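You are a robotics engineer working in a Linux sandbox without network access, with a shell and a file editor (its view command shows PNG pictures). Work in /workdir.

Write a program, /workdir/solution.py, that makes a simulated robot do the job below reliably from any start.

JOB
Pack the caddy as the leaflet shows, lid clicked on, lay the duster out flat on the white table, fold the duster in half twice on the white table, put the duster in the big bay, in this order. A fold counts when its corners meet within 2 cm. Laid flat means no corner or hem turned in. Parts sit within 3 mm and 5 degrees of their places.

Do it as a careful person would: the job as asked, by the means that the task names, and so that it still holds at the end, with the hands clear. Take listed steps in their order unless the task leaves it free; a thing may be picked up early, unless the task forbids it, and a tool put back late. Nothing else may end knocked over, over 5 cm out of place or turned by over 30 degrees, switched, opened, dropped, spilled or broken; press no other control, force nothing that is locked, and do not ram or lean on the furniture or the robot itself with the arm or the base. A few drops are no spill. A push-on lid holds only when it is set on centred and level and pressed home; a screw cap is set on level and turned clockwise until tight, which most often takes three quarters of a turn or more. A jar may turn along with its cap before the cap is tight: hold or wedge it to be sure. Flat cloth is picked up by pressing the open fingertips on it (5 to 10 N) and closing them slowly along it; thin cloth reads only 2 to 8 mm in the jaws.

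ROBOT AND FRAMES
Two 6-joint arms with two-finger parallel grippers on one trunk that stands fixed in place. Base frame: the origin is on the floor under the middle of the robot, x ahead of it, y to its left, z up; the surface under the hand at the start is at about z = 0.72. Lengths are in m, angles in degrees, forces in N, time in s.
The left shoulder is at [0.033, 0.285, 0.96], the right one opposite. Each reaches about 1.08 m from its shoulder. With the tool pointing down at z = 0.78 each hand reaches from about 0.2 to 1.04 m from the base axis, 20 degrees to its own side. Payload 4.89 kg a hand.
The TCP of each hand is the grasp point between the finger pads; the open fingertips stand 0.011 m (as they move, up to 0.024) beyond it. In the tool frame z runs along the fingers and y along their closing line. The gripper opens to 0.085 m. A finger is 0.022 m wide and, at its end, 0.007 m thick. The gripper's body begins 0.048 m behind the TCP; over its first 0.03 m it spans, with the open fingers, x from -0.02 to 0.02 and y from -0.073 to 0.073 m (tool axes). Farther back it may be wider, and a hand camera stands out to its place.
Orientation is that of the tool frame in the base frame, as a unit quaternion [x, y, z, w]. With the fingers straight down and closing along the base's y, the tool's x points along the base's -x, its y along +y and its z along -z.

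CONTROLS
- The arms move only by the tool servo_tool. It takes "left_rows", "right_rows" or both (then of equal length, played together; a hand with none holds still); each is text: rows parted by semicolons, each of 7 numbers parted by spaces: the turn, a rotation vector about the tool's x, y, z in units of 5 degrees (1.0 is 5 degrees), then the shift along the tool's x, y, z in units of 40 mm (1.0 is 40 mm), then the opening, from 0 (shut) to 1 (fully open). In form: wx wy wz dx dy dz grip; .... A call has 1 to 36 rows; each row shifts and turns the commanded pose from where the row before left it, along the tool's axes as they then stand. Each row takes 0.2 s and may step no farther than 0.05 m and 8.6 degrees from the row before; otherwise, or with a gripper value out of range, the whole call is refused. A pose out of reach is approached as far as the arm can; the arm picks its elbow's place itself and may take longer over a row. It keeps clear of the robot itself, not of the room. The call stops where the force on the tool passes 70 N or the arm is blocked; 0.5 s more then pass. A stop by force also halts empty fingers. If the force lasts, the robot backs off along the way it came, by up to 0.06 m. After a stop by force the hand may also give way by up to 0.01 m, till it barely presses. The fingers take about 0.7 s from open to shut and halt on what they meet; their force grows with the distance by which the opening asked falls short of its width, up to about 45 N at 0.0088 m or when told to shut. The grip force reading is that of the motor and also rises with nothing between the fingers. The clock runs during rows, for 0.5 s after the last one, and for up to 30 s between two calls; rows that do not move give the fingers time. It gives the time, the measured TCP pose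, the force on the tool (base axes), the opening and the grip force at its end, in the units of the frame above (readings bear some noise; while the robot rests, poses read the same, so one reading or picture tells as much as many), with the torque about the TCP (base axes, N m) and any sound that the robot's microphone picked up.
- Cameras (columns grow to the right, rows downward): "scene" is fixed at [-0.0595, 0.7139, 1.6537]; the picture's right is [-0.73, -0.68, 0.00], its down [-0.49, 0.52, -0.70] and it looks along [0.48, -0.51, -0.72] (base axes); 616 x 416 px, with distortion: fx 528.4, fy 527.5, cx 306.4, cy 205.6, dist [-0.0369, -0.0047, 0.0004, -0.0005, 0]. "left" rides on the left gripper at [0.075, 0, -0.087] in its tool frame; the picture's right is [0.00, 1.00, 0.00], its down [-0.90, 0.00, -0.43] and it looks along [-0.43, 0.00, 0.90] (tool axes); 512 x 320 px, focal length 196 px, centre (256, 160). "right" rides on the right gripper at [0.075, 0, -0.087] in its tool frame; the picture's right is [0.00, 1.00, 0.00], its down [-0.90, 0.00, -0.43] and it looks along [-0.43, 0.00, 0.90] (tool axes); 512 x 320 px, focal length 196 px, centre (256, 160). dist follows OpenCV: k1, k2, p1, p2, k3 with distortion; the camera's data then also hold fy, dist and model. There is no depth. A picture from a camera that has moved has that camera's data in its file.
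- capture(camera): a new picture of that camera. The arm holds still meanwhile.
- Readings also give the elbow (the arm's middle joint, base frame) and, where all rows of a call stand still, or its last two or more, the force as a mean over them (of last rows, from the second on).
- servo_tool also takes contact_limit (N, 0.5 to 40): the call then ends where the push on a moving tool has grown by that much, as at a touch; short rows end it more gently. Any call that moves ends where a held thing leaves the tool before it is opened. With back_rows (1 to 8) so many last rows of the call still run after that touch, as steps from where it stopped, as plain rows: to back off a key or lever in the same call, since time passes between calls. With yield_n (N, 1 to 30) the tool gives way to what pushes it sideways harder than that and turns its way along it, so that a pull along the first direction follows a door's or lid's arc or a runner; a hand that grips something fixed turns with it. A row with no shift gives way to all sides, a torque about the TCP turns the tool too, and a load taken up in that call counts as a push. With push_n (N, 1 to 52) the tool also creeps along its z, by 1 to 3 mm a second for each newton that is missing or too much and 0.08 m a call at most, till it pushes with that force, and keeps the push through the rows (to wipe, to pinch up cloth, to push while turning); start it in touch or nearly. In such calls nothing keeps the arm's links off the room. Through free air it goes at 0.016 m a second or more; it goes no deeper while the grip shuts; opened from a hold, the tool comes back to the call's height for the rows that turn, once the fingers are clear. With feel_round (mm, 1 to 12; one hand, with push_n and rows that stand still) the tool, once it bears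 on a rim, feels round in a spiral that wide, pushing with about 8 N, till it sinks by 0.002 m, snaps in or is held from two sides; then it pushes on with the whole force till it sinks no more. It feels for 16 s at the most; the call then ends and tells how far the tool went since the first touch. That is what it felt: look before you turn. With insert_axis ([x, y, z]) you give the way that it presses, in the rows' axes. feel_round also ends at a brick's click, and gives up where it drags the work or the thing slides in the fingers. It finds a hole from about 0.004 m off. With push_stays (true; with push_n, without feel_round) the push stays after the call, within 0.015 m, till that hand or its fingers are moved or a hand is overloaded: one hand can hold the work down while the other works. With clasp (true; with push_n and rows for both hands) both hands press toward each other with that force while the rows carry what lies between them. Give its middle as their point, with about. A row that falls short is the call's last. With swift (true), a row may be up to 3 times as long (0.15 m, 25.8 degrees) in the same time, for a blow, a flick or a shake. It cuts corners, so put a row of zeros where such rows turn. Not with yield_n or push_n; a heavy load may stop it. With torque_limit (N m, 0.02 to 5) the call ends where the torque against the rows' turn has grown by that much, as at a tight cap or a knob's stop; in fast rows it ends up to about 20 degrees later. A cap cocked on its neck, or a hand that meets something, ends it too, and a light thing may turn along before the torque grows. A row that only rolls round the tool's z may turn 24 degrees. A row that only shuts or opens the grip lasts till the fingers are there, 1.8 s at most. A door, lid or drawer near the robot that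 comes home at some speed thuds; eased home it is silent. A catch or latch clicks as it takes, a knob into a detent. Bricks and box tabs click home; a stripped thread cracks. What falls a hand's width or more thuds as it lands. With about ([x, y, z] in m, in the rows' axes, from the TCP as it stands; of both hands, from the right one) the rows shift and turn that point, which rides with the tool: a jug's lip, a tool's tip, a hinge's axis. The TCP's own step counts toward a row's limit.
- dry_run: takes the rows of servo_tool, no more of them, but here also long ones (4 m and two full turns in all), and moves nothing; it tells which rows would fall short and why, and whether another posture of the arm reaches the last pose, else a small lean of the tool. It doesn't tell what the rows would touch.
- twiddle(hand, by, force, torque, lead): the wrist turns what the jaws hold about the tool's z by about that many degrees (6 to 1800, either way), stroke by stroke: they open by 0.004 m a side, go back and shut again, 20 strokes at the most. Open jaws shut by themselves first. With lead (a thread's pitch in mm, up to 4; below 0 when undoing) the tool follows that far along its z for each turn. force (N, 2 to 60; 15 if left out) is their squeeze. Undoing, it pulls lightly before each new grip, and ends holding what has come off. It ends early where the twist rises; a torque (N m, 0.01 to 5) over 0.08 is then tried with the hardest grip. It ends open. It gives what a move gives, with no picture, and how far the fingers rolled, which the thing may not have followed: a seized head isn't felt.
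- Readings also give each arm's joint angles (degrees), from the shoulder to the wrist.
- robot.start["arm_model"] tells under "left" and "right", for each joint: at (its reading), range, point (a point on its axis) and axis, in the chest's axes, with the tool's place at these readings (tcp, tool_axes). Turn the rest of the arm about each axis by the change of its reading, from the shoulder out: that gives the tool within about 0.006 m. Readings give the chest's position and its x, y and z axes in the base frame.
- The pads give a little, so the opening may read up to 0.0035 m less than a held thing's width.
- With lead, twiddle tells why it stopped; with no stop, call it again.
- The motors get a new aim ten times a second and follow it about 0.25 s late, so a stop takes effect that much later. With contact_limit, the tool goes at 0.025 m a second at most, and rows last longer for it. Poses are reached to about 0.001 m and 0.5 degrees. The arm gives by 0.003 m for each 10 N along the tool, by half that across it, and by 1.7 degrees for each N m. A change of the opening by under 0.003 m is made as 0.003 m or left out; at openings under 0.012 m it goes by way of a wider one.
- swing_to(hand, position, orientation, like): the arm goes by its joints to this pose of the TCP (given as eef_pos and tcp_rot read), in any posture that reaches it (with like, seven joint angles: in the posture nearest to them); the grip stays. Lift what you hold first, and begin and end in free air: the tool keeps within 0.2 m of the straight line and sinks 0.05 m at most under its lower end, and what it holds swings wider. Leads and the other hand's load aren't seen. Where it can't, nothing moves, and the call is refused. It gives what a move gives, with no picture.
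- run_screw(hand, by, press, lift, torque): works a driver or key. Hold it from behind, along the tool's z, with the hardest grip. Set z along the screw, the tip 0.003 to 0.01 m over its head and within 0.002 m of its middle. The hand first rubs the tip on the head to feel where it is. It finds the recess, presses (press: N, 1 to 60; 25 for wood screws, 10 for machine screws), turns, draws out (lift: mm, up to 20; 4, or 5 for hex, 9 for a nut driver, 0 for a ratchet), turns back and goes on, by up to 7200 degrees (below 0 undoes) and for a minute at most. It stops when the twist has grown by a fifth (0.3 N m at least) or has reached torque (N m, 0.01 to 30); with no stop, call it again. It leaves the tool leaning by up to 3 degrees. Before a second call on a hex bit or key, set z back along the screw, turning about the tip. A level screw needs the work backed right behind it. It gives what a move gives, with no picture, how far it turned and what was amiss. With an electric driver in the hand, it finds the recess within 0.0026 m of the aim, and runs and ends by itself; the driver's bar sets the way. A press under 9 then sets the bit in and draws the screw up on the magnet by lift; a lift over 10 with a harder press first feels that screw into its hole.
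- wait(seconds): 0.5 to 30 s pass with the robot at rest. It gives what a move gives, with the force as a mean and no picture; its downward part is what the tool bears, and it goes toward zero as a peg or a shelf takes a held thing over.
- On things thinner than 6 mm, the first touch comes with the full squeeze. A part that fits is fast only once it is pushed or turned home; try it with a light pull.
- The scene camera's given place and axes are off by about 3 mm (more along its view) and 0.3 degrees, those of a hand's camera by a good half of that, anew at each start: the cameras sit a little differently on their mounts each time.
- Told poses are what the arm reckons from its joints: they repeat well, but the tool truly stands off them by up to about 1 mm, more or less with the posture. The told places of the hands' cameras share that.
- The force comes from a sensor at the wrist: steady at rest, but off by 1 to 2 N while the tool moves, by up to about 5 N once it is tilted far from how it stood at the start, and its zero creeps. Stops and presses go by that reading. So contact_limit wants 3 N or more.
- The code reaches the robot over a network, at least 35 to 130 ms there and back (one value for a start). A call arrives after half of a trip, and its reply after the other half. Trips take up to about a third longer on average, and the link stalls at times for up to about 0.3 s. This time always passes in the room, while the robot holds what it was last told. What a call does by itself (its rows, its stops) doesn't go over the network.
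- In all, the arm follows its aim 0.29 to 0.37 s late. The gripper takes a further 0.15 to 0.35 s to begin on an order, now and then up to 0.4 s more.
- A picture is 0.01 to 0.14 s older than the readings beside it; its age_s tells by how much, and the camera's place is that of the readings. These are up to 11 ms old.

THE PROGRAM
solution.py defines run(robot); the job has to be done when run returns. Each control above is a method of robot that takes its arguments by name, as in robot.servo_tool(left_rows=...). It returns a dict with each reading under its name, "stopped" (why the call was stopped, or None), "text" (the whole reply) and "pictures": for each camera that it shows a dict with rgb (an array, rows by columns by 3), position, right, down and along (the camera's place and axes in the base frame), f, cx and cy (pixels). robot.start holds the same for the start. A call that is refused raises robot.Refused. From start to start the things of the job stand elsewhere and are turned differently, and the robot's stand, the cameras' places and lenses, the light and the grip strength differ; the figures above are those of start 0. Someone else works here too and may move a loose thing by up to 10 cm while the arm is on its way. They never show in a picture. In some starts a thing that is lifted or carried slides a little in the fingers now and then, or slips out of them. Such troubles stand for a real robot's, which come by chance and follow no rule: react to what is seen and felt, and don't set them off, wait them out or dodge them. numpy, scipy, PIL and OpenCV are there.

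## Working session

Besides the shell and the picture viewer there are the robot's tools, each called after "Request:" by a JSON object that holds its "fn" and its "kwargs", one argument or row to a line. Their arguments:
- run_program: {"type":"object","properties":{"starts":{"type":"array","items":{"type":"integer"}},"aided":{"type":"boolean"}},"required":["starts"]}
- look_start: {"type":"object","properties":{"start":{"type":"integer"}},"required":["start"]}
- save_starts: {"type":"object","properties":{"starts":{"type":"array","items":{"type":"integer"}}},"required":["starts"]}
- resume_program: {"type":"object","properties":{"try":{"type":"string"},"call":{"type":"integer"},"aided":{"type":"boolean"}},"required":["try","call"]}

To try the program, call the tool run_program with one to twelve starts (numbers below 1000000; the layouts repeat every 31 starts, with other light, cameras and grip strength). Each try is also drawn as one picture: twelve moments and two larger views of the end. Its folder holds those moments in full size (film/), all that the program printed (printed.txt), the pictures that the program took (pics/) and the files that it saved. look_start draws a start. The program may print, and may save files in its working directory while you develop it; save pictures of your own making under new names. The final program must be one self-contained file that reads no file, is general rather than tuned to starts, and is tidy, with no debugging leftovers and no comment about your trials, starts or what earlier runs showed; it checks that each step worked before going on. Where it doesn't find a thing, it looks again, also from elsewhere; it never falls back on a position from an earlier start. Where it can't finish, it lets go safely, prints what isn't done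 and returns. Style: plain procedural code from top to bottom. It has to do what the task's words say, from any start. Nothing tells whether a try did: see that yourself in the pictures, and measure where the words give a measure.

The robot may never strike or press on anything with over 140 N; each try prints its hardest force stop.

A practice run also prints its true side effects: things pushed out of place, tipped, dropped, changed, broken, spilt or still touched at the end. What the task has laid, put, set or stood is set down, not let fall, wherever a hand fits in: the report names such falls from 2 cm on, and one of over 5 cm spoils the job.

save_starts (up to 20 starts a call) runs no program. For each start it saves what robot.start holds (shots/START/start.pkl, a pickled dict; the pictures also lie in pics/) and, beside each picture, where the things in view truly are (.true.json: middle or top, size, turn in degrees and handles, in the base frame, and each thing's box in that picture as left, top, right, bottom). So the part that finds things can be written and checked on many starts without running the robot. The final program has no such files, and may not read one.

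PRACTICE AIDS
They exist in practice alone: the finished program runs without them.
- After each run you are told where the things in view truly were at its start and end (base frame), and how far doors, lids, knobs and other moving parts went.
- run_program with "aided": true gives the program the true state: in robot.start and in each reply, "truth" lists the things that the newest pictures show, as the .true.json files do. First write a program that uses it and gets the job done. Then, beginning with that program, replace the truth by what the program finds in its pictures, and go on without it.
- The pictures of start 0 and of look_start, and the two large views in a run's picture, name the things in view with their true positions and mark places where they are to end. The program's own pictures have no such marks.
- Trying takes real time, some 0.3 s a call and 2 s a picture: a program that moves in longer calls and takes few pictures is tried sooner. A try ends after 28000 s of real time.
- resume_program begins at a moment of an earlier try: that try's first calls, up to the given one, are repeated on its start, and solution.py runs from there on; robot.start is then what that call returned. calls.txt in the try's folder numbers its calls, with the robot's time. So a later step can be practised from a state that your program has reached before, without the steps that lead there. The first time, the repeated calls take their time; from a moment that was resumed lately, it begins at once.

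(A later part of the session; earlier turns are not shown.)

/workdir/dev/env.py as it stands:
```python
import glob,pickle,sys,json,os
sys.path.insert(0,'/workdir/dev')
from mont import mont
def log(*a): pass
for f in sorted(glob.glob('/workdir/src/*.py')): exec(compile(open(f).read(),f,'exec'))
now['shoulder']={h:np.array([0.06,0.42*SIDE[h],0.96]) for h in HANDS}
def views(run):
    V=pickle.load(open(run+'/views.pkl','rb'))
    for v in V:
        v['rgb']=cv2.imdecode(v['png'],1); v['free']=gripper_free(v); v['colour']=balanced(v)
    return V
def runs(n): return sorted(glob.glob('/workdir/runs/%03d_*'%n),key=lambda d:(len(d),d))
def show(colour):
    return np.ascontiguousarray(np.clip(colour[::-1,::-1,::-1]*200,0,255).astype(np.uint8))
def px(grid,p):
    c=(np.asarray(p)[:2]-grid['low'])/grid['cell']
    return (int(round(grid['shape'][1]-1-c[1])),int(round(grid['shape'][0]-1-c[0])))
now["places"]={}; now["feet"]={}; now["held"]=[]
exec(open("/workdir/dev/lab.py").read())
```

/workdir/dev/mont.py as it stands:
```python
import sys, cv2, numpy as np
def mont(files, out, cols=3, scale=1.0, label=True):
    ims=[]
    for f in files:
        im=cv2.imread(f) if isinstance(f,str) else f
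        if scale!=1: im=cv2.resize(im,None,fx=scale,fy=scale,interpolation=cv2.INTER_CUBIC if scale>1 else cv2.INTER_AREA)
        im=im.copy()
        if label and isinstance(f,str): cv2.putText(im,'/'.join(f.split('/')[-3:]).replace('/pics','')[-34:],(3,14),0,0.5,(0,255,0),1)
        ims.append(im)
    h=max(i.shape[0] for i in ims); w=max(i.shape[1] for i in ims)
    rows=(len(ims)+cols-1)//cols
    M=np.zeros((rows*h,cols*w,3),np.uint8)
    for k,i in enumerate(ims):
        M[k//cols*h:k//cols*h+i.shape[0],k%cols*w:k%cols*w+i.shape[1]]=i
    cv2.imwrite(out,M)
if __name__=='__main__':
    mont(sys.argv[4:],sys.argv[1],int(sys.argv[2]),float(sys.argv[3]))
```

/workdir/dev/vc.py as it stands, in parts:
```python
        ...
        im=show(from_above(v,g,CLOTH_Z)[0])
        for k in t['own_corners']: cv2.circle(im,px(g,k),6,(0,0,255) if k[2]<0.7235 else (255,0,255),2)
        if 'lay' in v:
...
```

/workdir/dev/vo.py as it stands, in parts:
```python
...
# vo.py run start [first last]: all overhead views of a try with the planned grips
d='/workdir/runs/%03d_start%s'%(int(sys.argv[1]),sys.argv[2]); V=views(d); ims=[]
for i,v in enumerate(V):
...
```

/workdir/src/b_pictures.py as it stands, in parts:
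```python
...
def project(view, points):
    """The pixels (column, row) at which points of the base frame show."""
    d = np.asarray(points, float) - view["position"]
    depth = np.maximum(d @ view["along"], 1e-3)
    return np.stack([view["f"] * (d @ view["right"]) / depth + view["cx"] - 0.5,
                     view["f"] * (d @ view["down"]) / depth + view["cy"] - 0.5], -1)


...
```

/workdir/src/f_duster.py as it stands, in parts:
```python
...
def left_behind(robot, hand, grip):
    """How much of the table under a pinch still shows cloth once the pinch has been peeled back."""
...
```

View /workdir/view/a.png

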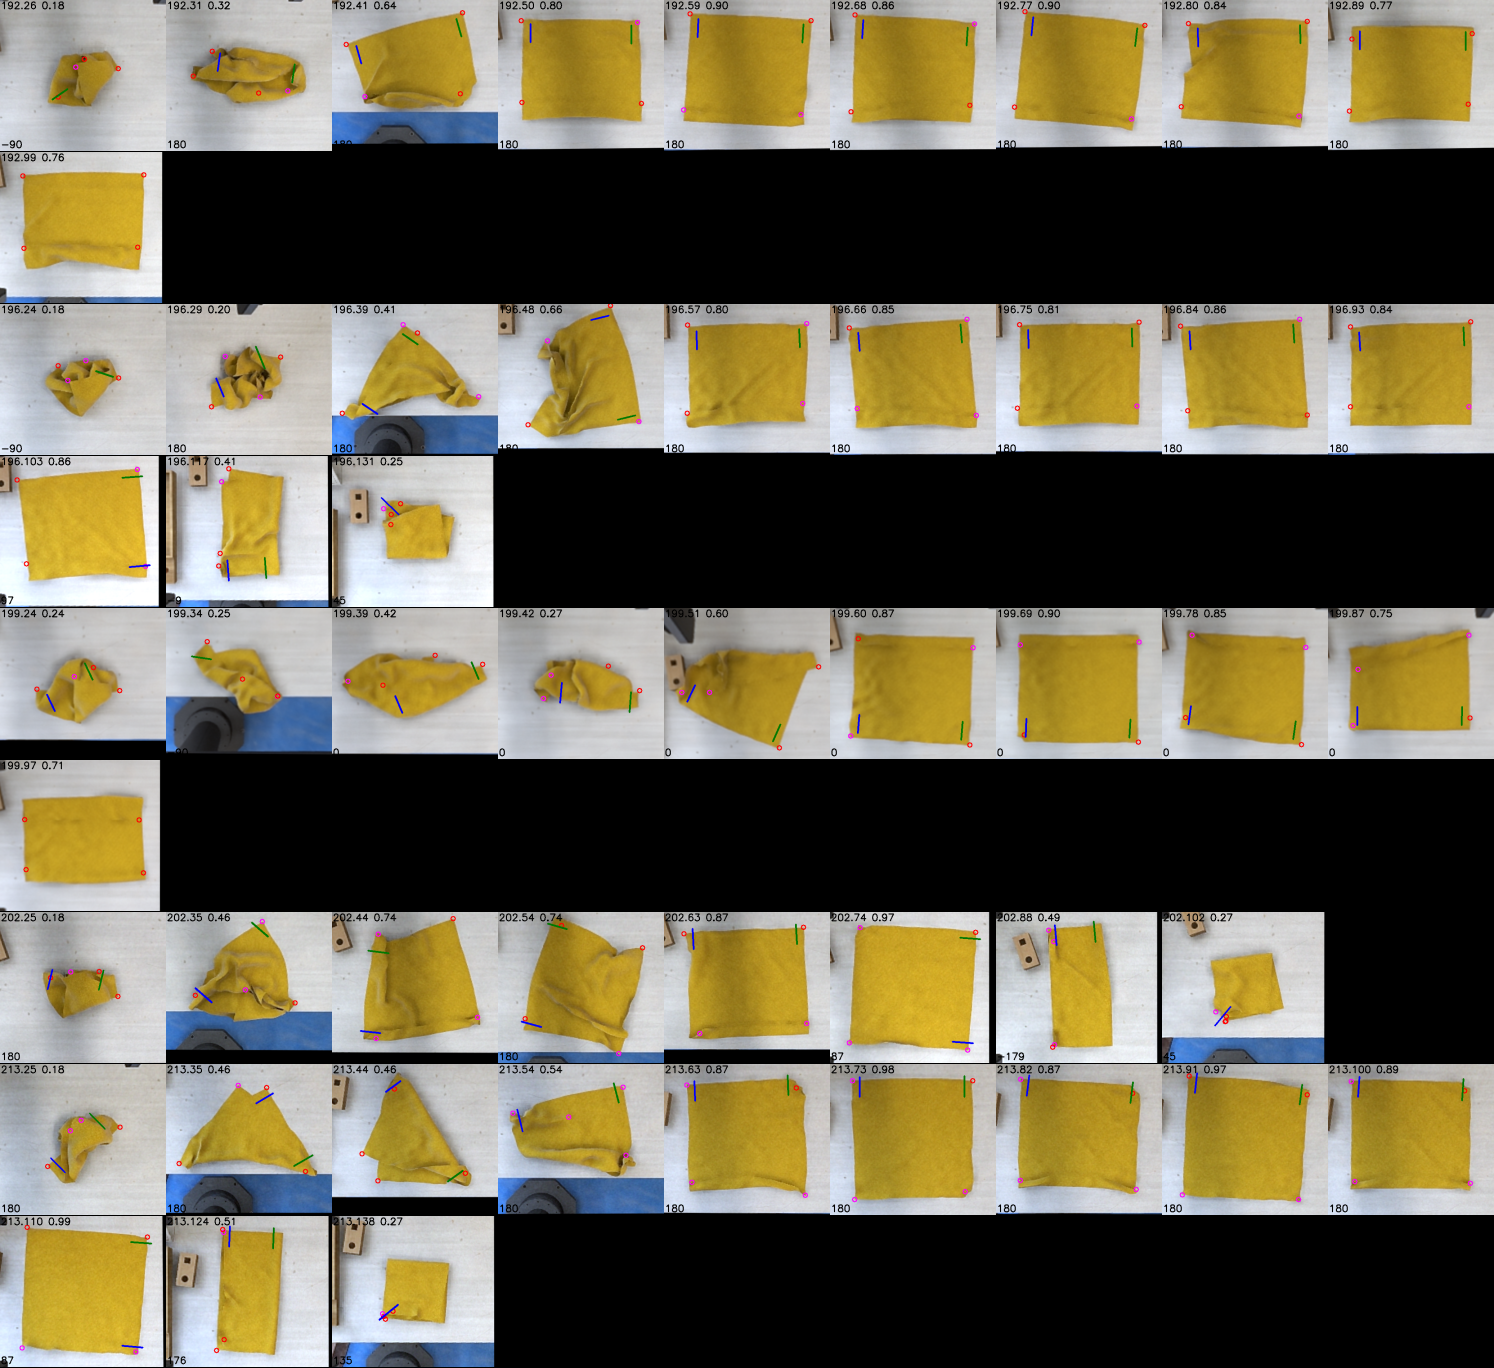

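```bash
cd /workdir/dev; cat > vs.py <<'E'
from env import *
# vs.py run start first last [scale]: raw close-ups
V=views('/workdir/runs/%03d_start%s'%(int(sys.argv[1]),sys.argv[2])); ims=[]
sel=[i for a in sys.argv[3].split(',') for i in range(int(a.split('-')[0]),int(a.split('-')[-1])+1)]
for i in sel:
    v=V[i]; im=np.ascontiguousarray(v['rgb'][40:300,76:436,::-1]); 
    for k in v['truth']['duster']['own_corners']: cv2.circle(im,tuple(np.round(project(v,np.array(k))-[76,40]).astype(int).tolist()),3,(0,0,255),1)
    cv2.putText(im,'%d %s %s'%(i,v['hand'],v['who'][0]),(2,14),0,0.5,(0,0,255),1); ims.append(im)
mont(ims,'/workdir/view/a.png',4,float(sys.argv[4]) if len(sys.argv)>4 else 1.0)
E
python3 vs.py 47 213 74-81,83-90; awk '/^LAY 73/,/^LAY 82/' ../runs/047_start213/log.txt | grep -v 'capture\|overhead' | cut -c1-200 | sed 's/ stops so far.*//' | sed -n '14,50p'
```

```text
#290 519.7 press_evenly<pinch   R5[0.7854 -0.3431 0.7476|89.7 -0.9 -0.2] F[0.3, -0.4, 0.4] w0.0576 T[0.04, 0.04, 0.0]
   K [[806, -355, 721], [497, -339, 731], [474, -30, 724], [754, -35, 726]]
#291 521.5 press_evenly<pinch<take_hold<lay_out_flat {'push_n': 12, 'push_stays': True}  R6[0.7853 -0.3433 0.7405|89.7 -0.8 0.0] F[-0.4, -0.8, 12.2] w0.0588 T[-0.04, 0.36, 0.0]
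   K [[806, -354, 721], [497, -339, 731], [474, -30, 724], [753, -35, 726]]
SHARE right 0.0009 0.1005 [-0.7, -0.4, 11.8] 0.0012
#292 522.8 press_evenly<pinch<take_hold<lay_out_flat {'push_n': 12, 'push_stays': True}  R3[0.7861 -0.3436 0.7405|89.7 -1.1 0.3] F[-1.6, -0.5, 12.0] w0.0588 T[-0.1, 0.19, 0.0]
   K [[806, -354, 721], [497, -339, 731], [474, -30, 724], [753, -35, 726]]
SHARE right 0.0013 0.3544 [-1.9, -0.1, 11.6] 0.0012
#293 526.8 pinch<take_hold<lay_out_flat {'push_n': 12}  R15[0.7626 -0.3432 0.7459|89.9 -7.2 0.1] F[6.1, 0.0, 12.2] w0.0081 T[0.0, -0.2, 0.02]
   K [[763, -349, 722], [501, -340, 731], [475, -31, 724], [753, -35, 726]]
#294 527.9 pinch<take_hold<lay_out_flat   R2[0.7538 -0.3433 0.7459|89.8 -0.6 0.0] F[0.5, -0.6, 2.5] w0.0075 T[0.08, 0.05, 0.01]
   K [[756, -349, 722], [501, -340, 731], [475, -31, 724], [753, -36, 726]]
PINCH right 0.0573 0.0013 [0.0, 0.0] 0.0075
#296 531.6 carry_through<hang_and_lay   L15[0.8564 -0.0370 1.0713|89.4 17.9 -10.8] F[-1.6, -1.3, -0.2] w0.0021 R15[0.8636 -0.3314 1.0685|89.8 -0.2 0.0] F[-0.1, 0.3, -0.3] w0.0021
   K [[864, -341, 1052], [841, -337, 794], [848, -29, 757], [863, -24, 1050]]
#297 532.8 carry_through<hang_and_lay   L3[0.8562 -0.0384 1.0709|89.8 18.3 -10.4] F[-1.7, -1.0, -0.5] w0.0021 R3[0.8644 -0.3306 1.0684|89.4 -0.2 0.0] F[0.1, -0.1, 0.0] w0.0021
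   K [[865, -340, 1051], [842, -335, 794], [843, -29, 757], [863, -25, 1050]]
#298 537.9 carry_through<hang_and_lay   L22[0.5044 -0.0439 0.7518|89.8 0.2 -0.2] F[0.2, -0.1, 0.7] w0.0021 R22[0.5046 -0.3324 0.7514|89.8 0.2 0.3] F[0.5, 0.4, 0.2] w0.0021
   K [[505, -342, 735], [743, -336, 721], [782, -25, 725], [505, -28, 732]]
#301 540.3 let_go<hang_and_lay<lay_out_flat   L6[0.4844 -0.0441 0.7504|89.8 0.3 -0.2] F[0.3, 0.0, 0.3] w0.0408 R6[0.4845 -0.3326 0.7494|89.8 0.2 0.3] F[0.2, -0.2, 0.2] w0.0405
   K [[497, -348, 731], [743, -336, 721], [782, -25, 725], [508, -26, 730]]
#302 541.4 let_go<hang_and_lay<lay_out_flat   L2[0.4844 -0.0441 0.8008|89.8 0.3 -0.2] F[-0.2, 0.0, -0.1] w0.0405 R2[0.4845 -0.3321 0.7996|89.8 0.2 0.3] F[0.1, 0.1, -0.1] w0.0405
   K [[497, -348, 731], [743, -336, 721], [782, -25, 725], [510, -27, 730]]
#305 543.4 stroke_flat<let_go   L6[0.5284 -0.0440 0.7537|89.8 -5.8 -0.3] F[0.8, -0.1, 0.9] w0.0129
   K [[497, -348, 731], [743, -336, 721], [782, -25, 725], [509, -27, 730]]
#306 545.0 stroke_flat<let_go<hang_and_lay<lay_out_flat {'push_n': 8, 'push_stays': True}  L5[0.5277 -0.0444 0.7462|89.9 -5.1 0.1] F[0.7, 2.1, 9.5] w0.0123
   K [[497, -348, 731], [743, -336, 721], [782, -25, 725], [506, -27, 731]]
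#307 549.1 stroke_flat<let_go<hang_and_lay<lay_out_flat {'push_n': 8}  L15[0.4902 -0.0449 0.7323|90.0 -0.2 0.0] F[2.0, 1.0, 8.3] w0.0852
   K [[498, -348, 730], [743, -336, 721], [782, -25, 725], [490, -24, 737]]
#308 550.4 stroke_flat<let_go<hang_and_lay   L2[0.4892 -0.0438 0.7780|90.0 -0.8 0.0] F[-0.2, 0.1, 0.2] w0.0849
   K [[498, -348, 730], [743, -336, 721], [782, -25, 725], [490, -24, 737]]
#310 552.3 stroke_flat<let_go   R6[0.5285 -0.3327 0.7551|89.9 -5.6 0.1] F[0.1, -0.3, 0.5] w0.0132
   K [[498, -348, 730], [743, -336, 721], [782, -25, 725], [490, -24, 737]]
#311 554.1 stroke_flat<let_go<hang_and_lay<lay_out_flat {'push_n': 8, 'push_stays': True}  R5[0.5286 -0.3324 0.7466|89.9 -5.2 0.5] F[0.5, -0.6, 10.8] w0.0132
   K [[497, -347, 730], [743, -336, 721], [782, -25, 725], [490, -24, 737]]
#312 558.1 stroke_flat<let_go<hang_and_lay<lay_out_flat {'push_n': 8}  R15[0.4907 -0.3325 0.7328|90.0 -0.2 0.2] F[1.6, 0.0, 7.6] w0.0852
   K [[470, -345, 740], [743, -336, 721], [782, -25, 725], [501, -24, 731]]
```

View /workdir/view/a.png

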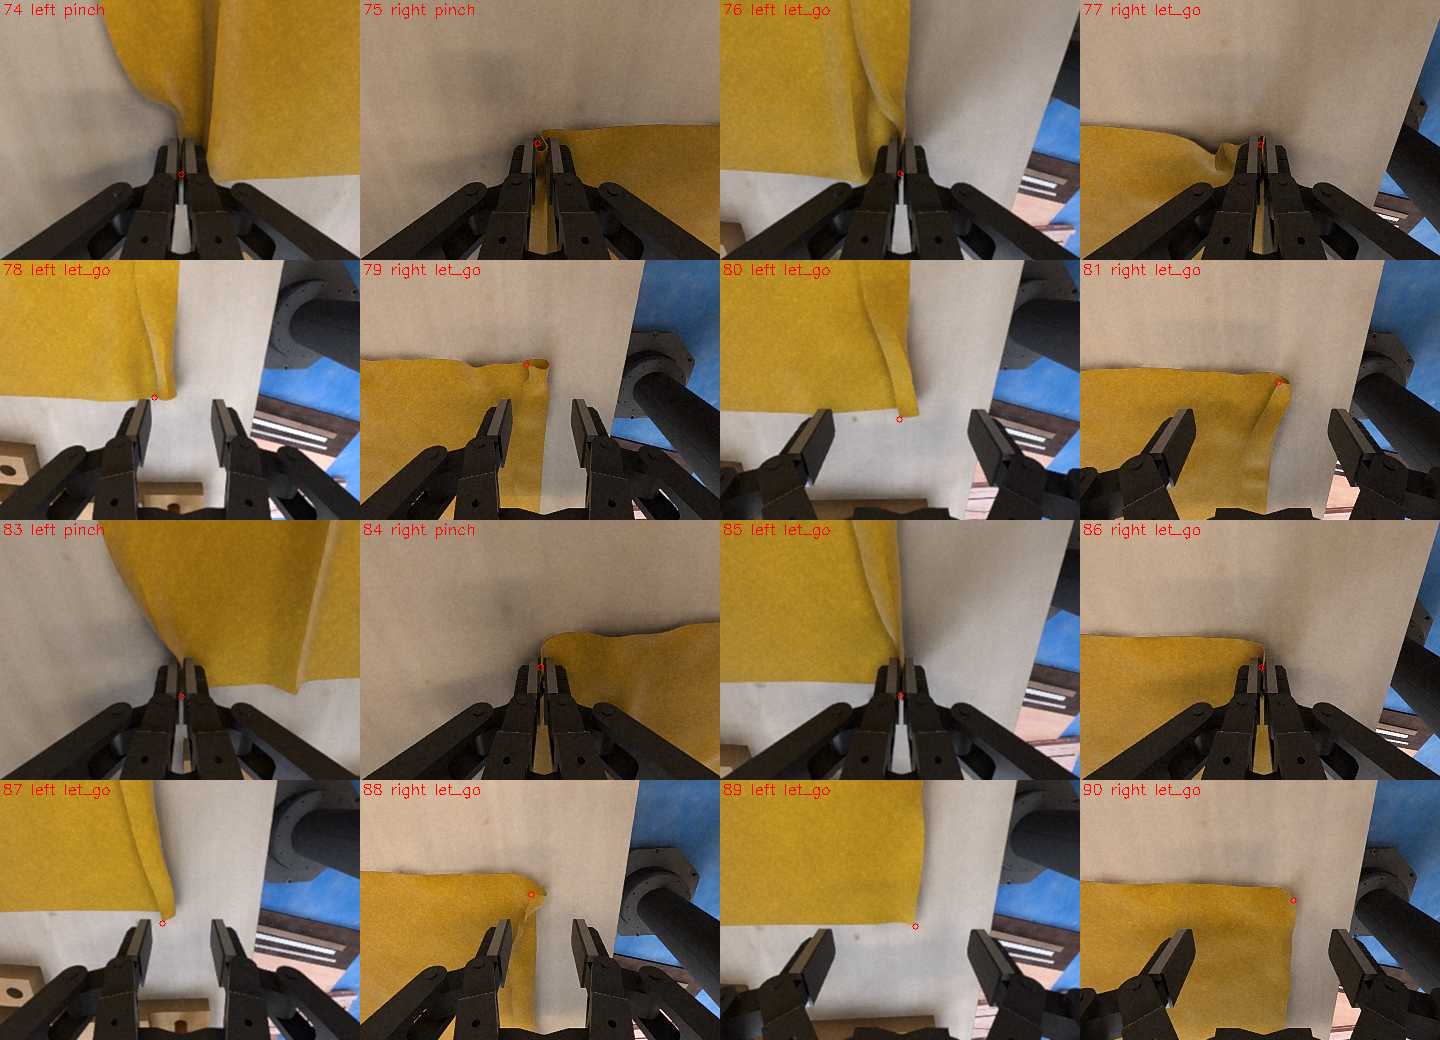

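```bash
cd /workdir
for r in 018 019 020; do for d in runs/${r}_start*; do echo -n "${d##*start} "; grep -h 'MEET' $d/log.txt | awk '{printf "%s ", $0}' | sed 's/MEET //g; s/, /,/g' | cut -c1-200; echo; done; done | grep fold1; sed -n '/^def measure_sheet/,/^# -.*bay/p' dev/f_old.py; sed -n '/^def run_up/,/^# -.*laying cloth/p' dev/f_old.py;  sed -n '/^def let_go/,/^def drop_ev/p' dev/f_old.py
```

```text
155 flat [324,325,333,333,462,468] 1.0 0.731 fold1 [1,7,328,328,334,334] 0.52 0.73 fold2 [3,5,6,13,14,17] 0.27 0.737 bay [2,5,7,10,10,12] 0.26 0.742 
157 flat [327,328,333,334,458,477] 0.97 0.729 fold1 [10,13,325,334,337,346] 0.52 0.729 fold2 [14,17,19,20,21,35] 0.27 0.743 bay [14,20,34,34,35,37] 0.26 0.764 
158 flat [304,307,330,330,439,459] 0.98 0.731 fold1 [6,26,309,312,330,333] 0.51 0.732 fold2 [28,69,82,110,151,175] 0.32 0.75 bay [21,127,128,141,176,178] 0.35 0.767 
161 flat [311,315,329,334,433,476] 0.97 0.733 fold1 [10,19,319,329,337,347] 0.51 0.735 fold2 [15,17,32,43,43,44] 0.27 0.747 bay [5,32,35,57,58,60] 0.28 0.753 
164 flat [311,329,331,332,456,465] 0.97 0.738 fold1 [5,18,315,318,331,334] 0.51 0.738 fold2 [1,27,28,38,55,55] 0.27 0.75 bay [1,34,34,37,45,46] 0.27 0.755 
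170 flat [278,314,319,325,427,446] 0.95 0.735 fold1 [9,22,319,323,327,331] 0.51 0.738 fold2 [26,43,71,95,111,136] 0.32 0.75 bay [41,113,135,137,169,176] 0.3 0.773 
172 flat [322,325,329,330,456,467] 0.97 0.731 fold1 [14,43,314,317,332,335] 0.5 0.746 
173 flat [325,327,331,335,465,467] 0.99 0.73 fold1 [3,10,329,331,335,338] 0.5 0.736 
175 flat [319,324,324,333,460,460] 0.97 0.735 fold1 [8,14,330,330,333,334] 0.51 0.734 fold2 [15,19,28,32,33,35] 0.26 0.742 bay [13,40,46,47,60,87] 0.27 0.76 
189 flat [327,331,332,334,463,473] 0.99 0.729 fold1 [37,50,299,332,335,366] 0.52 0.748 fold2 [33,93,101,106,116,206] 0.33 0.764 bay [132,135,164,252,262,297] 0.37 0.768 
def measure_sheet(robot):
    """The sheet as seen from two opposite sides, which cancels the error in how the camera sits."""
    first, second = [fit_sheet(look_at_duster(robot, yaw)) for yaw in (-90.0, 90.0)]
    order = min((np.roll(np.arange(4), k) for k in range(4)), key=lambda order: length(first["corners"] - second["corners"][order]))
    sheet = dict(first, corners=(first["corners"] + second["corners"][order]) / 2, sides=(first["sides"] + second["sides"][order]) / 2)
    log("SHEET2", sheet["area"] / DUSTER_SIDE ** 2, sheet["sides"], sheet["corner gaps"], sheet["hem gaps"], second["middle"] - first["middle"], sheet["corners"])  # dev
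    return sheet


def folding_lays(sheet, ways, gap):
    """Lays that take the middle line across the sheet's length, so that its two halves hang together."""
    middles = (sheet["corners"] + np.roll(sheet["corners"], -1, axis=0)) / 2
    lays = []
    for i in np.flatnonzero(sheet["sides"] > sheet["sides"].max() - 0.05):
        line = unit(middles[i] - middles[i - 2])
        ends = {"left": middles[i] - line * FOLD_INSET, "right": middles[i - 2] + line * (FOLD_INSET + 0.004)}
        grips = {hand: {"at": at, "out": leftward(line), "gap": gap, "scoop": False} for hand, at in ends.items()}
        for preference, way in enumerate(ways):
            for lead in (leftward(line), -leftward(line)):
                lay = plan_lay(grips, lead, toward(way), now["spot"] + toward(way) * 0.06, DUSTER_SIDE / 2 - gap / 2,
                               tip=FOLD_TIP, flap=0.0, stroke=0.0, slack=0.004, run=0.26)
                if lay:
                    lays.append(dict(lay, cost=lay["cost"] + preference / 2, note=(way,)))
    return lays


def fold_in_half(robot, sheet, ways, gap, least):
    for _ in range(3):
        lay = first_possible(robot, folding_lays(sheet, ways, gap))
        if lay is None:
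            raise Trouble("the duster's middle line is out of reach")
        log_lay(lay)  # dev
        reach_for(robot, lay)
        pinch_together(robot, lay)
        if all(least < width(hand) < 0.0055 for hand in HANDS):
            carry_out(robot, lay)
            slip_off(robot, lay)
            now["spine"] = lay["way"]
            return measure_sheet(robot)
        log("TROUBLE", "fold pinch no good")  # dev
        for hand in HANDS:
            smooth(robot, hand, np.zeros(2), gap + 0.006)
        move(robot, {hand: leaned_to_reach(hand, raised(where(hand), 0.04)) for hand in HANDS})
        sheet = measure_sheet(robot)
    raise Trouble("the duster could not be pinched for folding")


# ---------------------------------------------------------------- into the bay
def run_up(grip):
    """From where the jaws meet to where their middle is while they are open."""
    return grip["out"] * grip["gap"] / 2 * grip["scoop"]


def lay_poses(lay, middle, z, share=1.0, placing=False):
    """The hands' poses with the held cloth about `middle`, turned by a share of the lay's spin."""
    poses = {}
    for hand, offset in lay["offsets"].items():
        offset = spun(offset, lay["spin"] * share)
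        lean = -unit(offset) * lay["apart"] - lay["way"] * lay["tip"] * placing
        spot = (middle + offset, z, lay["poses"][hand][3] + lay["spin"] * share)
        stroke = spun(lay["grips"][hand]["out"], lay["spin"]) * lay["stroke"] / 2
        poses[hand] = level_pose(hand, *spot, 0.0, lean, stroke) if placing else leaned_to_reach(hand, tips_pose(*spot, lean, 0.0))
    return poses


def landing_of(lay):
    """The last stations of a lay. Where a flap hangs beyond the jaws, they first draw back so that it trails outward."""
    ends, flap = lay_poses(lay, lay["goal"], lay["floor"], placing=True), lay["flap"]
    if any(p is None for p in ends.values()):
        return [ends]
    high = flap + 0.008
    steps = ((0.7 * high, 0, high), (0.7 * high, 0.9 * flap, 0.45 * flap), (0.7 * high, 1.2 * flap, 0.007), (0, 0, 0.004))
    return [{hand: raised(shifted(p, -lay["way"] * back - spun(lay["grips"][hand]["out"], lay["spin"]) * inward), z) for hand, p in ends.items()}
            for back, inward, z in (steps if flap else ((0.014, 0, 0.016), (0, 0, 0.008)))]


def span_of(lay):
    return 2 * max(map(length, lay["offsets"].values()))


def with_span(lay, span):
    return dict(lay, offsets={hand: unit(offset) * span / 2 for hand, offset in lay["offsets"].items()})


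def lay_stations(lay):
    """The stations of a lay: up and over to where the cloth hangs, then down to the goal."""
    lay = dict(lay, goal=lay["goal"] - [0.0, max(0.0, span_of(lay) - 0.25) / 2 * abs(lay["way"][0])])
    top, start = lay["floor"] + lay["hang"] + 0.025, lay["goal"] - lay["way"] * lay["run"]
    up = [lay_poses(lay, lay["middle"], top - 0.2 * lay["hang"], 0.0)]
    up += [lay_poses(lay, lay["middle"] + (start - lay["middle"]) * share, top, share) for share in (0.34, 0.67, 1.0)]
    return up, [lay_poses(lay, start + lay["way"] * 0.35 * lay["run"], top - 0.25 * (top - lay["floor"]))] + landing_of(lay)


def has_room(p, grip):
    return clearance(*gripper_balls(shifted(p, run_up(grip)), grip["gap"] + 0.016), []) > 0.006


def hands_apart(lay):
    """Whether the two hands stay clear of each other at their grips and where they lay the cloth down."""
    for poses in (lay["poses"], lay_poses(lay, lay["goal"], lay["floor"], placing=True)):
        (left, left_radii), (right, right_radii) = [gripper_balls(p, lay["grips"][hand]["gap"]) for hand, p in poses.items()]
        if (np.linalg.norm(left[:, None] - right, axis=2) - left_radii[:, None] - right_radii).min() < 0.012:
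            return False
    return True


def plan_lay(grips, lead, way, goal, hang, **details):
    """Plan a lay after which the cloth's direction `lead` points along `way`. Gives None where the arms cannot do it."""
    middle = np.mean([grip["at"] for grip in grips.values()], axis=0)
    offsets = {hand: grip["at"] - middle for hand, grip in grips.items()}
    lay = {"grips": grips, "middle": middle, "offsets": offsets, "way": way, "goal": goal, "spin": wrap(heading(way) - heading(lead)),
           "hang": hang, "run": hang + 0.06, "floor": TABLE_Z, "apart": 0.0, "tip": 0.0, "stroke": STROKE, "flap": CORNER_INSET + 0.006,
           "poses": {}, "cost": 0.0, **details}
    if len(grips) == 2:
        line = wrap(heading(offsets["left"]) - 90)
        if abs(line) > 110 or abs(line + lay["spin"]) > 80:
            return None
        lay["apart"], lay["cost"] = float(np.clip((0.22 - span_of(lay)) * 150, 0, 15)), abs(line) / 90
    for hand, grip in grips.items():
        options = []
        for yaw in wrap(heading(grip["out"]) - 90, 180) + np.array([-180, 0, 180]):
            start = level_pose(hand, grip["at"], TABLE_Z + 0.007, yaw, grip["gap"], -unit(offsets[hand]) * lay["apart"], run_up(grip))
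            end = None if start is None else lay_poses(dict(lay, poses={hand: start}, offsets={hand: offsets[hand]}), goal, lay["floor"], placing=True)[hand]
            if end is not None and toward(yaw) @ offsets[hand] <= max(0.0, span_of(lay) - 0.2) and has_room(start, grip):
                options.append((max(abs(yaw), abs(end[3])) / 180 + (length(start[4:]) + length(end[4:])) / 40, start))
        if not options:
            return None
        cost, lay["poses"][hand] = min(options, key=lambda option: option[0])
        lay["cost"] += cost
    if len(grips) == 2 and not hands_apart(lay):
        return None
    while not all(reachable(hand, p) for hand, p in lay_poses(lay, goal - way * lay["run"], lay["floor"] + hang + 0.025).items()):
        lay["run"], lay["cost"] = lay["run"] - 0.02, lay["cost"] + 0.1
        if lay["run"] < 0.8 * hang:
            return None
    return lay


def routes_of(stations):
    return {hand: [station[hand] for station in stations] for hand in stations[0]}


def approach(poses):
    """The stations that bring the hands over these poses; an idle hand goes to rest."""
    return [{hand: leaned_to_reach(hand, at_height(where(hand), max(0.92, where(hand)[2]))) for hand in HANDS},
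            {hand: leaned_to_reach(hand, at_height(poses[hand], 0.92)) if hand in poses else rest_pose(hand) for hand in HANDS},
            {hand: raised(poses[hand], 0.05) if hand in poses else rest_pose(hand) for hand in HANDS}]


def arms_can(robot, lay):
    """Ask the robot whether its arms get through all the stations of a lay."""
    up, down = lay_stations(lay)
    if any(p is None for station in down for p in station.values()):
        return False
    rows = {}
    for hand in HANDS:
        route = [station.get(hand, rest_pose(hand)) for station in approach(lay["poses"]) + [lay["poses"]] + up + down]
        route = [where(hand)] + [p for a, b in zip(route, route[1:]) for p in (a, (a + b) / 2)] + route[-1:]
        rows[hand + "_rows"] = ";".join(row_text(a, b, 0.04) for a, b in zip(route, route[1:]))
    try:
        return "fall short" not in robot.dry_run(**rows)["text"]
    except robot.Refused:
        return False


def first_possible(robot, lays):
    lays = sorted((lay for lay in lays if lay), key=lambda lay: lay["cost"])
    return next((lay for lay in lays[:14] if arms_can(robot, lay)), None)


def press(robot, hand, p, gap, push):
    """Set the fingertips down on the cloth and keep them pressed there."""
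    go(robot, {hand: [raised(p, 0.012), p]}, opening=gap, speed=0.15)
    play(robot, {hand: [(p, gap)] * 5}, push_n=push, push_stays=True)


def pinch(robot, hand, p, grip):
    """Press the open fingertips on the cloth and scoop slowly. Tells whether cloth is between them."""
    start = shifted(p, run_up(grip))
    go(robot, {hand: [raised(start, 0.012), start]}, opening=grip["gap"], speed=0.15)
    closing = [(start + (p - start) * share, grip["gap"] * (1 - share)) for share in np.arange(1, PINCH_ROWS + 1) / PINCH_ROWS]
    play(robot, {hand: [(start, grip["gap"])] * 4 + closing}, push_n=PINCH_PUSH)
    move(robot, {hand: raised(where(hand), 0.006)}, opening=0.0, rest=1)
    log("PINCH", hand, grip["gap"], PINCH_PUSH, width(hand))  # dev
    return width(hand) > 0.0008


def scoop_in_turn(robot, lay):
    """Pinch with one hand after the other, wider and farther in where nothing is caught. Gives the lay as the hands then stand."""
    places = {}
    for hand, grip in lay["grips"].items():
        for more in (0.0, 0.008, 0.016):
            inward = -grip["out"] * 1.4 * more
            if more and width(hand) > 0.0005:
                smooth(robot, hand, grip["out"], grip["gap"])
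            if more:
                go(robot, {hand: raised(where(hand), 0.015)}, opening=grip["gap"] + more, rest=2)
            lay = dict(lay, poses={**lay["poses"], hand: shifted(lay["poses"][hand], inward / (1 + (more > 0.01)))})
            if len(lay["grips"]) == 2 and not hands_apart(lay):
                break
            if pinch(robot, hand, lay["poses"][hand], dict(grip, gap=grip["gap"] + more)):
                places[hand] = grip["at"] + inward
                break
        if hand not in places:
            raise Trouble("the pinch did not take")
    middle = np.mean(list(places.values()), axis=0)
    return dict(lay, middle=middle, offsets={hand: place - middle for hand, place in places.items()})


def pinch_together(robot, lay):
    """Press both hands' open fingertips on the cloth and close them at once, so that it is drawn in evenly."""
    gap, paths = lay["grips"]["left"]["gap"], {}
    for hand, p in lay["poses"].items():
        press(robot, hand, p, gap, FOLD_PUSH)
    count = round(gap / 0.0032)
    for hand in HANDS:
        p, paths[hand] = where(hand), []
        for row in range(1, count + 4):
            asked, reached = [gap * np.clip(1 - late / count, 0, 1) for late in (row, row - 1.5)]
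            back = axes(p)[:, 2] * (tip_length(gap) - tip_length(reached))
            paths[hand].append((raised(p + [*back, 0, 0, 0], 0.0012 * max(0, row - count)), asked))
    play(robot, paths)
    move(robot, {hand: raised(where(hand), 0.003) for hand in HANDS}, opening=0.0, rest=1)
    for hand in HANDS: log("PINCH", hand, gap, FOLD_PUSH, width(hand)); snap(robot, hand)  # dev


def reach_for(robot, lay):
    now["opening"].update({hand: grip["gap"] for hand, grip in lay["grips"].items()})
    go(robot, routes_of(approach(lay["poses"])))


def carry_out(robot, lay, stretch=False):
    """Lift the pinched cloth and lay it on the table, still held. With `stretch` the hands first part till it is taut."""
    lay = with_span(lay, max(0.0, span_of(lay) - lay.get("slack", SLACK)))
    up, down = lay_stations(lay)
    go(robot, routes_of(up), speed=0.18)
    now["duster"] = now["spot"]
    if stretch:
        middle = (tips("left") + tips("right")) / 2
        move(robot, lay_poses(with_span(lay, 0.41), middle[:2], middle[2]), speed=0.012, contact_limit=3)
        log("SPAN", span_of(lay), length((tips("left") - tips("right"))[:2]))  # dev
        stretched = lay_stations(with_span(lay, length((tips("left") - tips("right"))[:2]) - 0.012))
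        if all(p is not None for station in stretched[1] for p in station.values()):
            up, down = stretched
    go(robot, up[-1], rest=3)
    if min(width(hand) for hand in lay["grips"]) < 0.0005 or any(p is None for station in down for p in station.values()):
        raise Trouble("the duster slipped")
    go(robot, routes_of(down[:2]), speed=0.14)
    if len(down) > 3: go(robot, routes_of(down[2:4]), speed=0.04); down = down[2:]  # dev
    go(robot, routes_of(down[2:]), speed=0.04, rest=1)
    for hand in lay["grips"]: snap(robot, hand)  # dev


def smooth(robot, hand, out, stroke):
< truncated lines 265-277 >
...{hand: leaned_to_reach(hand, raised(where(hand), 0.04)) for hand in lay["grips"]})


def slip_off(robot, lay):
    """Open the jaws a little and draw them off a fold, forward and up."""
    set_jaws(robot, lay["grips"], 0.02)
    move(robot, {hand: [raised(shifted(where(hand), lay["way"] * ahead), up) for ahead, up in ((0.016, 0.012), (0.025, 0.07))]
                 for hand in lay["grips"]}, speed=0.08)


def drop_everything(robot):
    """Put down whatever cloth is held, and lift the hands."""
    holding = [hand for hand in HANDS if 0.0005 < width(hand) and now["opening"][hand] < 0.001]
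    if any(tips(hand)[2] > TABLE_Z + 0.04 for hand in holding):
        way = now["spot"] - np.mean([tips(hand)[:2] for hand in holding], axis=0)
        routes = {hand: [where(hand), leaned_to_reach(hand, shifted(where(hand), way))] if hand in holding else
                  [leaned_to_reach(hand, at_height(where(hand), max(0.92, where(hand)[2]))), rest_pose(hand)] for hand in HANDS}
        move(robot, routes, speed=0.15)
        move(robot, {hand: raised(where(hand), min(0.0, TABLE_Z + 0.015 - tips(hand)[2])) for hand in holding}, speed=0.15)
    set_jaws(robot, HANDS, 0.04, 2)
    move(robot, {hand: leaned_to_reach(hand, at_height(where(hand), max(0.86, where(hand)[2]))) for hand in HANDS})


# ---------------------------------------------------------------- laying the duster out

def overhead(robot, spot, height=0.5, yaw=0.0):
    routes = {"left": rest_pose("left"), "right": viewpoint("right", spot, height, yaw)}
    go(robot, {hand: [leaned_to_reach(hand, at_height(where(hand), max(where(hand)[2], 0.92))), p] for hand, p in routes.items()},
       opening=FULL_OPEN, rest=1)
    return snap(robot, "right")


def find_work_spot(robot):
    """Note the middle of a clear stretch of the white table, as near to both arms as can be."""
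    caddy = now["places"]["caddy"][:2]
    grid = make_grid(caddy + [-0.45, -1.0], caddy + [0.55, -0.13], 0.005)
    clear = np.zeros(grid["shape"], bool)
    for ahead in (-0.08, 0.16):
        colour, seen = from_above(overhead(robot, caddy + [ahead, -0.46]), grid, TABLE_Z)
        white = (np.abs(depth_and_hue(colour)[0]) < 0.13) & (colour.mean(-1) > 0.45)
        clear |= seen & (white | ndimage.binary_dilation(yellowness(colour) > 0.5, iterations=3))
    clear = ndimage.binary_fill_holes(clear) & ~ndimage.binary_opening(~clear, iterations=2)
    now["heap"] = None
    for room in ((84, 88), (80, 80), (72, 72)):
        spots = grid_places(grid)[ndimage.minimum_filter(clear, room, mode="constant")]
        if len(spots):
            now["spot"] = now["duster"] = spots[np.argmin(np.linalg.norm(spots - [0.47, 0.1], axis=1))]
            log("SPOT", now["spot"], now["spot"] - TRUTH.get("white table", {"top": [0, 0]})["top"][:2], room)  # dev
            return
    raise Trouble("there is no room on the table for the duster")


def shows_whole(view, outline):
    rim = with_height(outline + 0.008 * np.array([unit(point) for point in outline - outline.mean(0)]), CLOTH_Z)
    return sample(view["free"], project(view, rim)).min() > 0.99


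def look_at_duster(robot, yaw=0.0):
    """The duster's outline, seen whole from above if that can be had."""
    outline = None
    for height in (0.49, 0.52, 0.6):
        view = overhead(robot, now["duster"], height, yaw)
        outline = duster_outline([view], now["duster"], 0.45)
        if outline is not None:
            now["duster"] = (outline.min(0) + outline.max(0)) / 2
            if shows_whole(view, outline):
                break
    if outline is None:
        raise Trouble("the duster is not to be seen")
    return outline


def corner_doubt(corner):
    """Near 0 for a clean corner of the duster; larger where it looks more like the end of a fold."""
    return abs(corner["angle"] - 90) / 20 + corner["blunt"] / 0.004 + corner["crooked"] / 0.002


def edge_grip(outline, near, out, gap):
    """A grip with its outer finger just on the cloth, where a line through `near` along `out` leaves it."""
    band = outline[(np.abs((outline - near) @ leftward(out)) < 0.0015) & (np.abs((outline - near) @ out) < 0.07)]
    edge = near if len(band) == 0 else near + out * ((band - near) @ out).max()
    return {"at": edge - out * (CORNER_INSET + gap), "out": out, "gap": gap, "scoop": True}


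def hem_ends(outline, corner, way):
    """From a corner, the point of the outline that is farthest along one of its hems, and how good a line the two make."""
    walk = outline[(corner["index"] + way * np.arange(min(480, len(outline) * 2 // 3))) % len(outline)]
    along = fit_line(walk[4:max(60, int(1000 * corner["hems"][way < 0]))])[1]
    forward, inward = (walk - corner["point"]) @ along, (walk - corner["point"]) @ leftward(along) * way
    worth = np.where(np.hypot(forward, inward) < DUSTER_SIDE + 0.012, forward - np.abs(inward), -1.0)
    worth += 0.5 * np.minimum.accumulate(np.minimum(0.0, inward + 0.01 + 0.08 * forward))
    best = int(np.argmax(worth))
    return walk[best], float(worth[best])


def opening_lays(outline):
    """Two-handed lays by a corner and a point as far as can be along one of its hems."""
    lays, corners = [], outline_corners(outline)
    for corner in corners:
        for side in (1, -1):
            end, worth = hem_ends(outline, corner, side)
            along, whole = unit(end - corner["point"]), worth > 0.28
            lead = -side * leftward(along)
            if not whole and any(other["angle"] < 110 and length(other["point"] - end) < 0.03 for other in corners):
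                end = end - along * 0.03
            cost = corner_doubt(corner) + (DUSTER_SIDE - worth) / 0.05
            cost += 2.5 * all(any(length(point - held) < 0.08 for held in now["held"]) for point in (end, corner["point"]))
            if length(end - corner["point"]) < 0.17 or cost > 11:
                continue
            for dearer, skew in enumerate((SKEW, 0)):
                outs = [spun(lead, -side * skew), spun(lead, side * skew * whole)]
                ends = [point + inward * 0.018 * (out @ lead > 0.9) for point, inward, out in zip((corner["point"], end), (along, -along), outs)]
                grips = [edge_grip(outline, point, out, PINCH_GAP) for point, out in zip(ends, outs)]
                for left, right in (grips, grips[::-1]):
                    ahead = -leftward(unit(left["at"] - right["at"]))
                    way = np.array([math.copysign(1.0, ahead @ lead), 0.0])
                    lay = plan_lay({"left": left, "right": right}, ahead * way[0], way, now["spot"] + way * (0.138 - 0.7 * CORNER_INSET), 0.325 - 0.7 * CORNER_INSET, run=0.36)
                    if lay:
                        lays.append(dict(lay, cost=lay["cost"] / 3 + cost + 1.5 * dearer, note=(corner_doubt(corner), worth, skew)))
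    return lays


def dragging_lays(outline):
    """One-handed lays that draw the duster out by a corner, so that the corner opposite trails free."""
    lays, way = [], np.array([0.0, -1.0])
    for corner in outline_corners(outline):
        grip = edge_grip(outline, corner["point"], corner["out"], PINCH_GAP)
        for twist in (0, 60, -60, 120, -120):
            lay = plan_lay({"right": grip}, spun(corner["out"], twist), way, now["spot"] + way * 0.24, 0.42, run=0.45)
            if lay:
                jutting = length(corner["point"] - outline.mean(0))
                lays.append(dict(lay, cost=lay["cost"] / 2 + corner_doubt(corner) - jutting / 0.05 + abs(twist) / 60, note=(corner_doubt(corner), twist)))
    return lays


def is_flat(sheet, leeway=1.0):
    return (np.abs(sheet["sides"] - DUSTER_SIDE).max() < 0.012 * leeway and sheet["corner gaps"].max() < 0.01 * leeway
            and sheet["hem gaps"].max() < 0.007 * leeway and 1 - sheet["area"] / DUSTER_SIDE ** 2 < 0.05 * leeway)


def skew_of(sheet):
    """By how much the first diagonal is longer than the second."""
    points = (sheet["corners"] + sheet["tips"]) / 2
    return length(points[0] - points[2]) - length(points[1] - points[3])


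def square_up(robot, sheet):
    """Put a fingertip on each end of the shorter diagonal and draw them apart."""
    skew = skew_of(sheet)
    ends = sorted(sheet["tips"][int(skew > 0)::2], key=lambda end: -end[1])
    poses, pulls = {}, {}
    for hand, end, other in zip(HANDS, ends, ends[::-1]):
        out = unit(end - other)
        pulls[hand] = out * (abs(skew) / 4 + SQUARE_MORE)
        options = [level_pose(hand, end - out * 0.024, TABLE_Z + 0.006, yaw, 0.0, (0.0, 0.0), pulls[hand]) for yaw in range(-90, 91, 30)]
        options = [p for p in options if p is not None and clearance(*gripper_balls(p, 0.0), []) > 0.006]
        if not options:
            raise Trouble("the duster's corner is out of reach")
        poses[hand] = min(options, key=lambda p: length(p[4:]) + abs(p[3]) / 30)
    log("SQUARE", skew, *poses.values())  # dev
    now["opening"].update({hand: 0.0 for hand in HANDS})
    go(robot, routes_of(approach(poses)))
    for hand, p in poses.items():
        press(robot, hand, p, 0.0, 5)
    move(robot, {hand: shifted(where(hand), pull) for hand, pull in pulls.items()}, speed=0.015, rest=2)
    move(robot, {hand: leaned_to_reach(hand, raised(where(hand), 0.04)) for hand in HANDS})


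def lay_out_flat(robot):
    """Lay the duster again and again till it is flat; the longer it gets no better, the more freely the grips are chosen."""
    chance, best, stalled, squarings, last, now["held"] = np.random.default_rng(0), 0.0, 0, 0, None, []
    for count in range(ROUNDS):
        outline = look_at_duster(robot)
        sheet = fit_sheet(outline)
        log("SHEET", last, sheet["area"] / DUSTER_SIDE ** 2, sheet["sides"], sheet["corner gaps"], sheet["hem gaps"])  # dev
        log("SKEW", skew_of(sheet), true_skew(sheet))  # dev
        flat = is_flat(sheet, 1.0 if count < ROUNDS - 3 else 1.5)
        if flat and (abs(skew_of(sheet)) < 0.006 or squarings >= 3):
            return sheet
        try:
            if flat:
                last, squarings = "square", squarings + 1
                square_up(robot, sheet)
                continue
            stalled = 0 if sheet["area"] > min(best + 0.004, 0.08) else stalled + 1
            best = max(best - 0.002, sheet["area"])
            dearer = 20 if last == "drag" else 8 - min(stalled, 2)
            lays = opening_lays(outline) + [dict(lay, cost=lay["cost"] + dearer) for lay in dragging_lays(outline)]
            lay = first_possible(robot, [dict(lay, cost=lay["cost"] + chance.uniform(0, min(stalled, 4))) for lay in lays])
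            if lay is None:
                raise Trouble("the duster is out of reach")
            log_lay(lay)  # dev
            last = "drag" if len(lay["grips"]) == 1 else "lay"
            reach_for(robot, lay)
            carry_out(robot, scoop_in_turn(robot, lay), stretch=last == "lay" and sheet["area"] < 0.8 * DUSTER_SIDE ** 2)
            now["held"] = [tips(hand)[:2] for hand in lay["grips"]]
            smooth_out(robot, lay)
        except Trouble as trouble:
            log("TROUBLE", trouble)  # dev
            drop_everything(robot)
    raise Trouble("the duster would not lie flat")


# ---------------------------------------------------------------- folding

def measure_sheet(robot):
    """The sheet as seen from two opposite sides, which cancels the error in how the camera sits."""
    first, second = [fit_sheet(look_at_duster(robot, yaw)) for yaw in (-90.0, 90.0)]
    order = min((np.roll(np.arange(4), k) for k in range(4)), key=lambda order: length(first["corners"] - second["corners"][order]))
    sheet = dict(first, corners=(first["corners"] + second["corners"][order]) / 2, sides=(first["sides"] + second["sides"][order]) / 2)
    log("SHEET2", sheet["area"] / DUSTER_SIDE ** 2, sheet["sides"], sheet["corner gaps"], sheet["hem gaps"], second["middle"] - first["middle"], sheet["corners"])  # dev
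    return sheet


def folding_lays(sheet, ways, gap):
    """Lays that take the middle line across the sheet's length, so that its two halves hang together."""
    middles = (sheet["corners"] + np.roll(sheet["corners"], -1, axis=0)) / 2
    lays = []
    for i in np.flatnonzero(sheet["sides"] > sheet["sides"].max() - 0.05):
        line = unit(middles[i] - middles[i - 2])
        ends = {"left": middles[i] - line * FOLD_INSET, "right": middles[i - 2] + line * (FOLD_INSET + 0.004)}
        grips = {hand: {"at": at, "out": leftward(line), "gap": gap, "scoop": False} for hand, at in ends.items()}
        for preference, way in enumerate(ways):
            for lead in (leftward(line), -leftward(line)):
                lay = plan_lay(grips, lead, toward(way), now["spot"] + toward(way) * 0.06, DUSTER_SIDE / 2 - gap / 2,
                               tip=FOLD_TIP, flap=0.0, stroke=0.0, slack=0.004, run=0.26)
                if lay:
                    lays.append(dict(lay, cost=lay["cost"] + preference / 2, note=(way,)))
    return lays


def fold_in_half(robot, sheet, ways, gap, least):
    for _ in range(3):
        lay = first_possible(robot, folding_lays(sheet, ways, gap))
        if lay is None:
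            raise Trouble("the duster's middle line is out of reach")
        log_lay(lay)  # dev
        reach_for(robot, lay)
        pinch_together(robot, lay)
        if all(least < width(hand) < 0.0055 for hand in HANDS):
            carry_out(robot, lay)
            slip_off(robot, lay)
            now["spine"] = lay["way"]
            return measure_sheet(robot)
        log("TROUBLE", "fold pinch no good")  # dev
        for hand in HANDS:
            smooth(robot, hand, np.zeros(2), gap + 0.006)
        move(robot, {hand: leaned_to_reach(hand, raised(where(hand), 0.04)) for hand in HANDS})
        sheet = measure_sheet(robot)
    raise Trouble("the duster could not be pinched for folding")


# ---------------------------------------------------------------- into the bay

def put_in_bay(robot, sheet):
    """Take the folded duster by its last fold and draw it down into the bay."""
    caddy = now["places"]["caddy"]
    middles = (sheet["corners"] + np.roll(sheet["corners"], -1, axis=0)) / 2
    i = int(np.argmax(middles @ now["spine"]))
    out = -leftward(unit(sheet["corners"][i - 3] - sheet["corners"][i]))
    grip = {"at": middles[i] - out * BAY_BITE, "out": out, "gap": BAY_BITE + 0.014, "scoop": True}
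    ways = [toward(caddy[2] - 90), toward(caddy[2] + 90)]
    lays = [plan_lay({"left": grip}, out, way, in_base(caddy, BAY_MIDDLE) + way * 0.063, 0.2, run=0.24, floor=0.725,
                     tip=BAY_TIP, flap=0.0, stroke=0.0, note=(0,)) for way in ways]
    lay = first_possible(robot, lays)
    if lay is None:
        raise Trouble("the folded duster is out of reach")
    log_lay(lay)  # dev
    reach_for(robot, lay)
    carry_out(robot, scoop_in_turn(robot, lay))
    set_jaws(robot, ["left"], 0.022)
    move(robot, {"left": raised(where("left"), 0.1)}, speed=0.08)
    look_over(robot, in_base(caddy, BAY_MIDDLE), 0.42)
```

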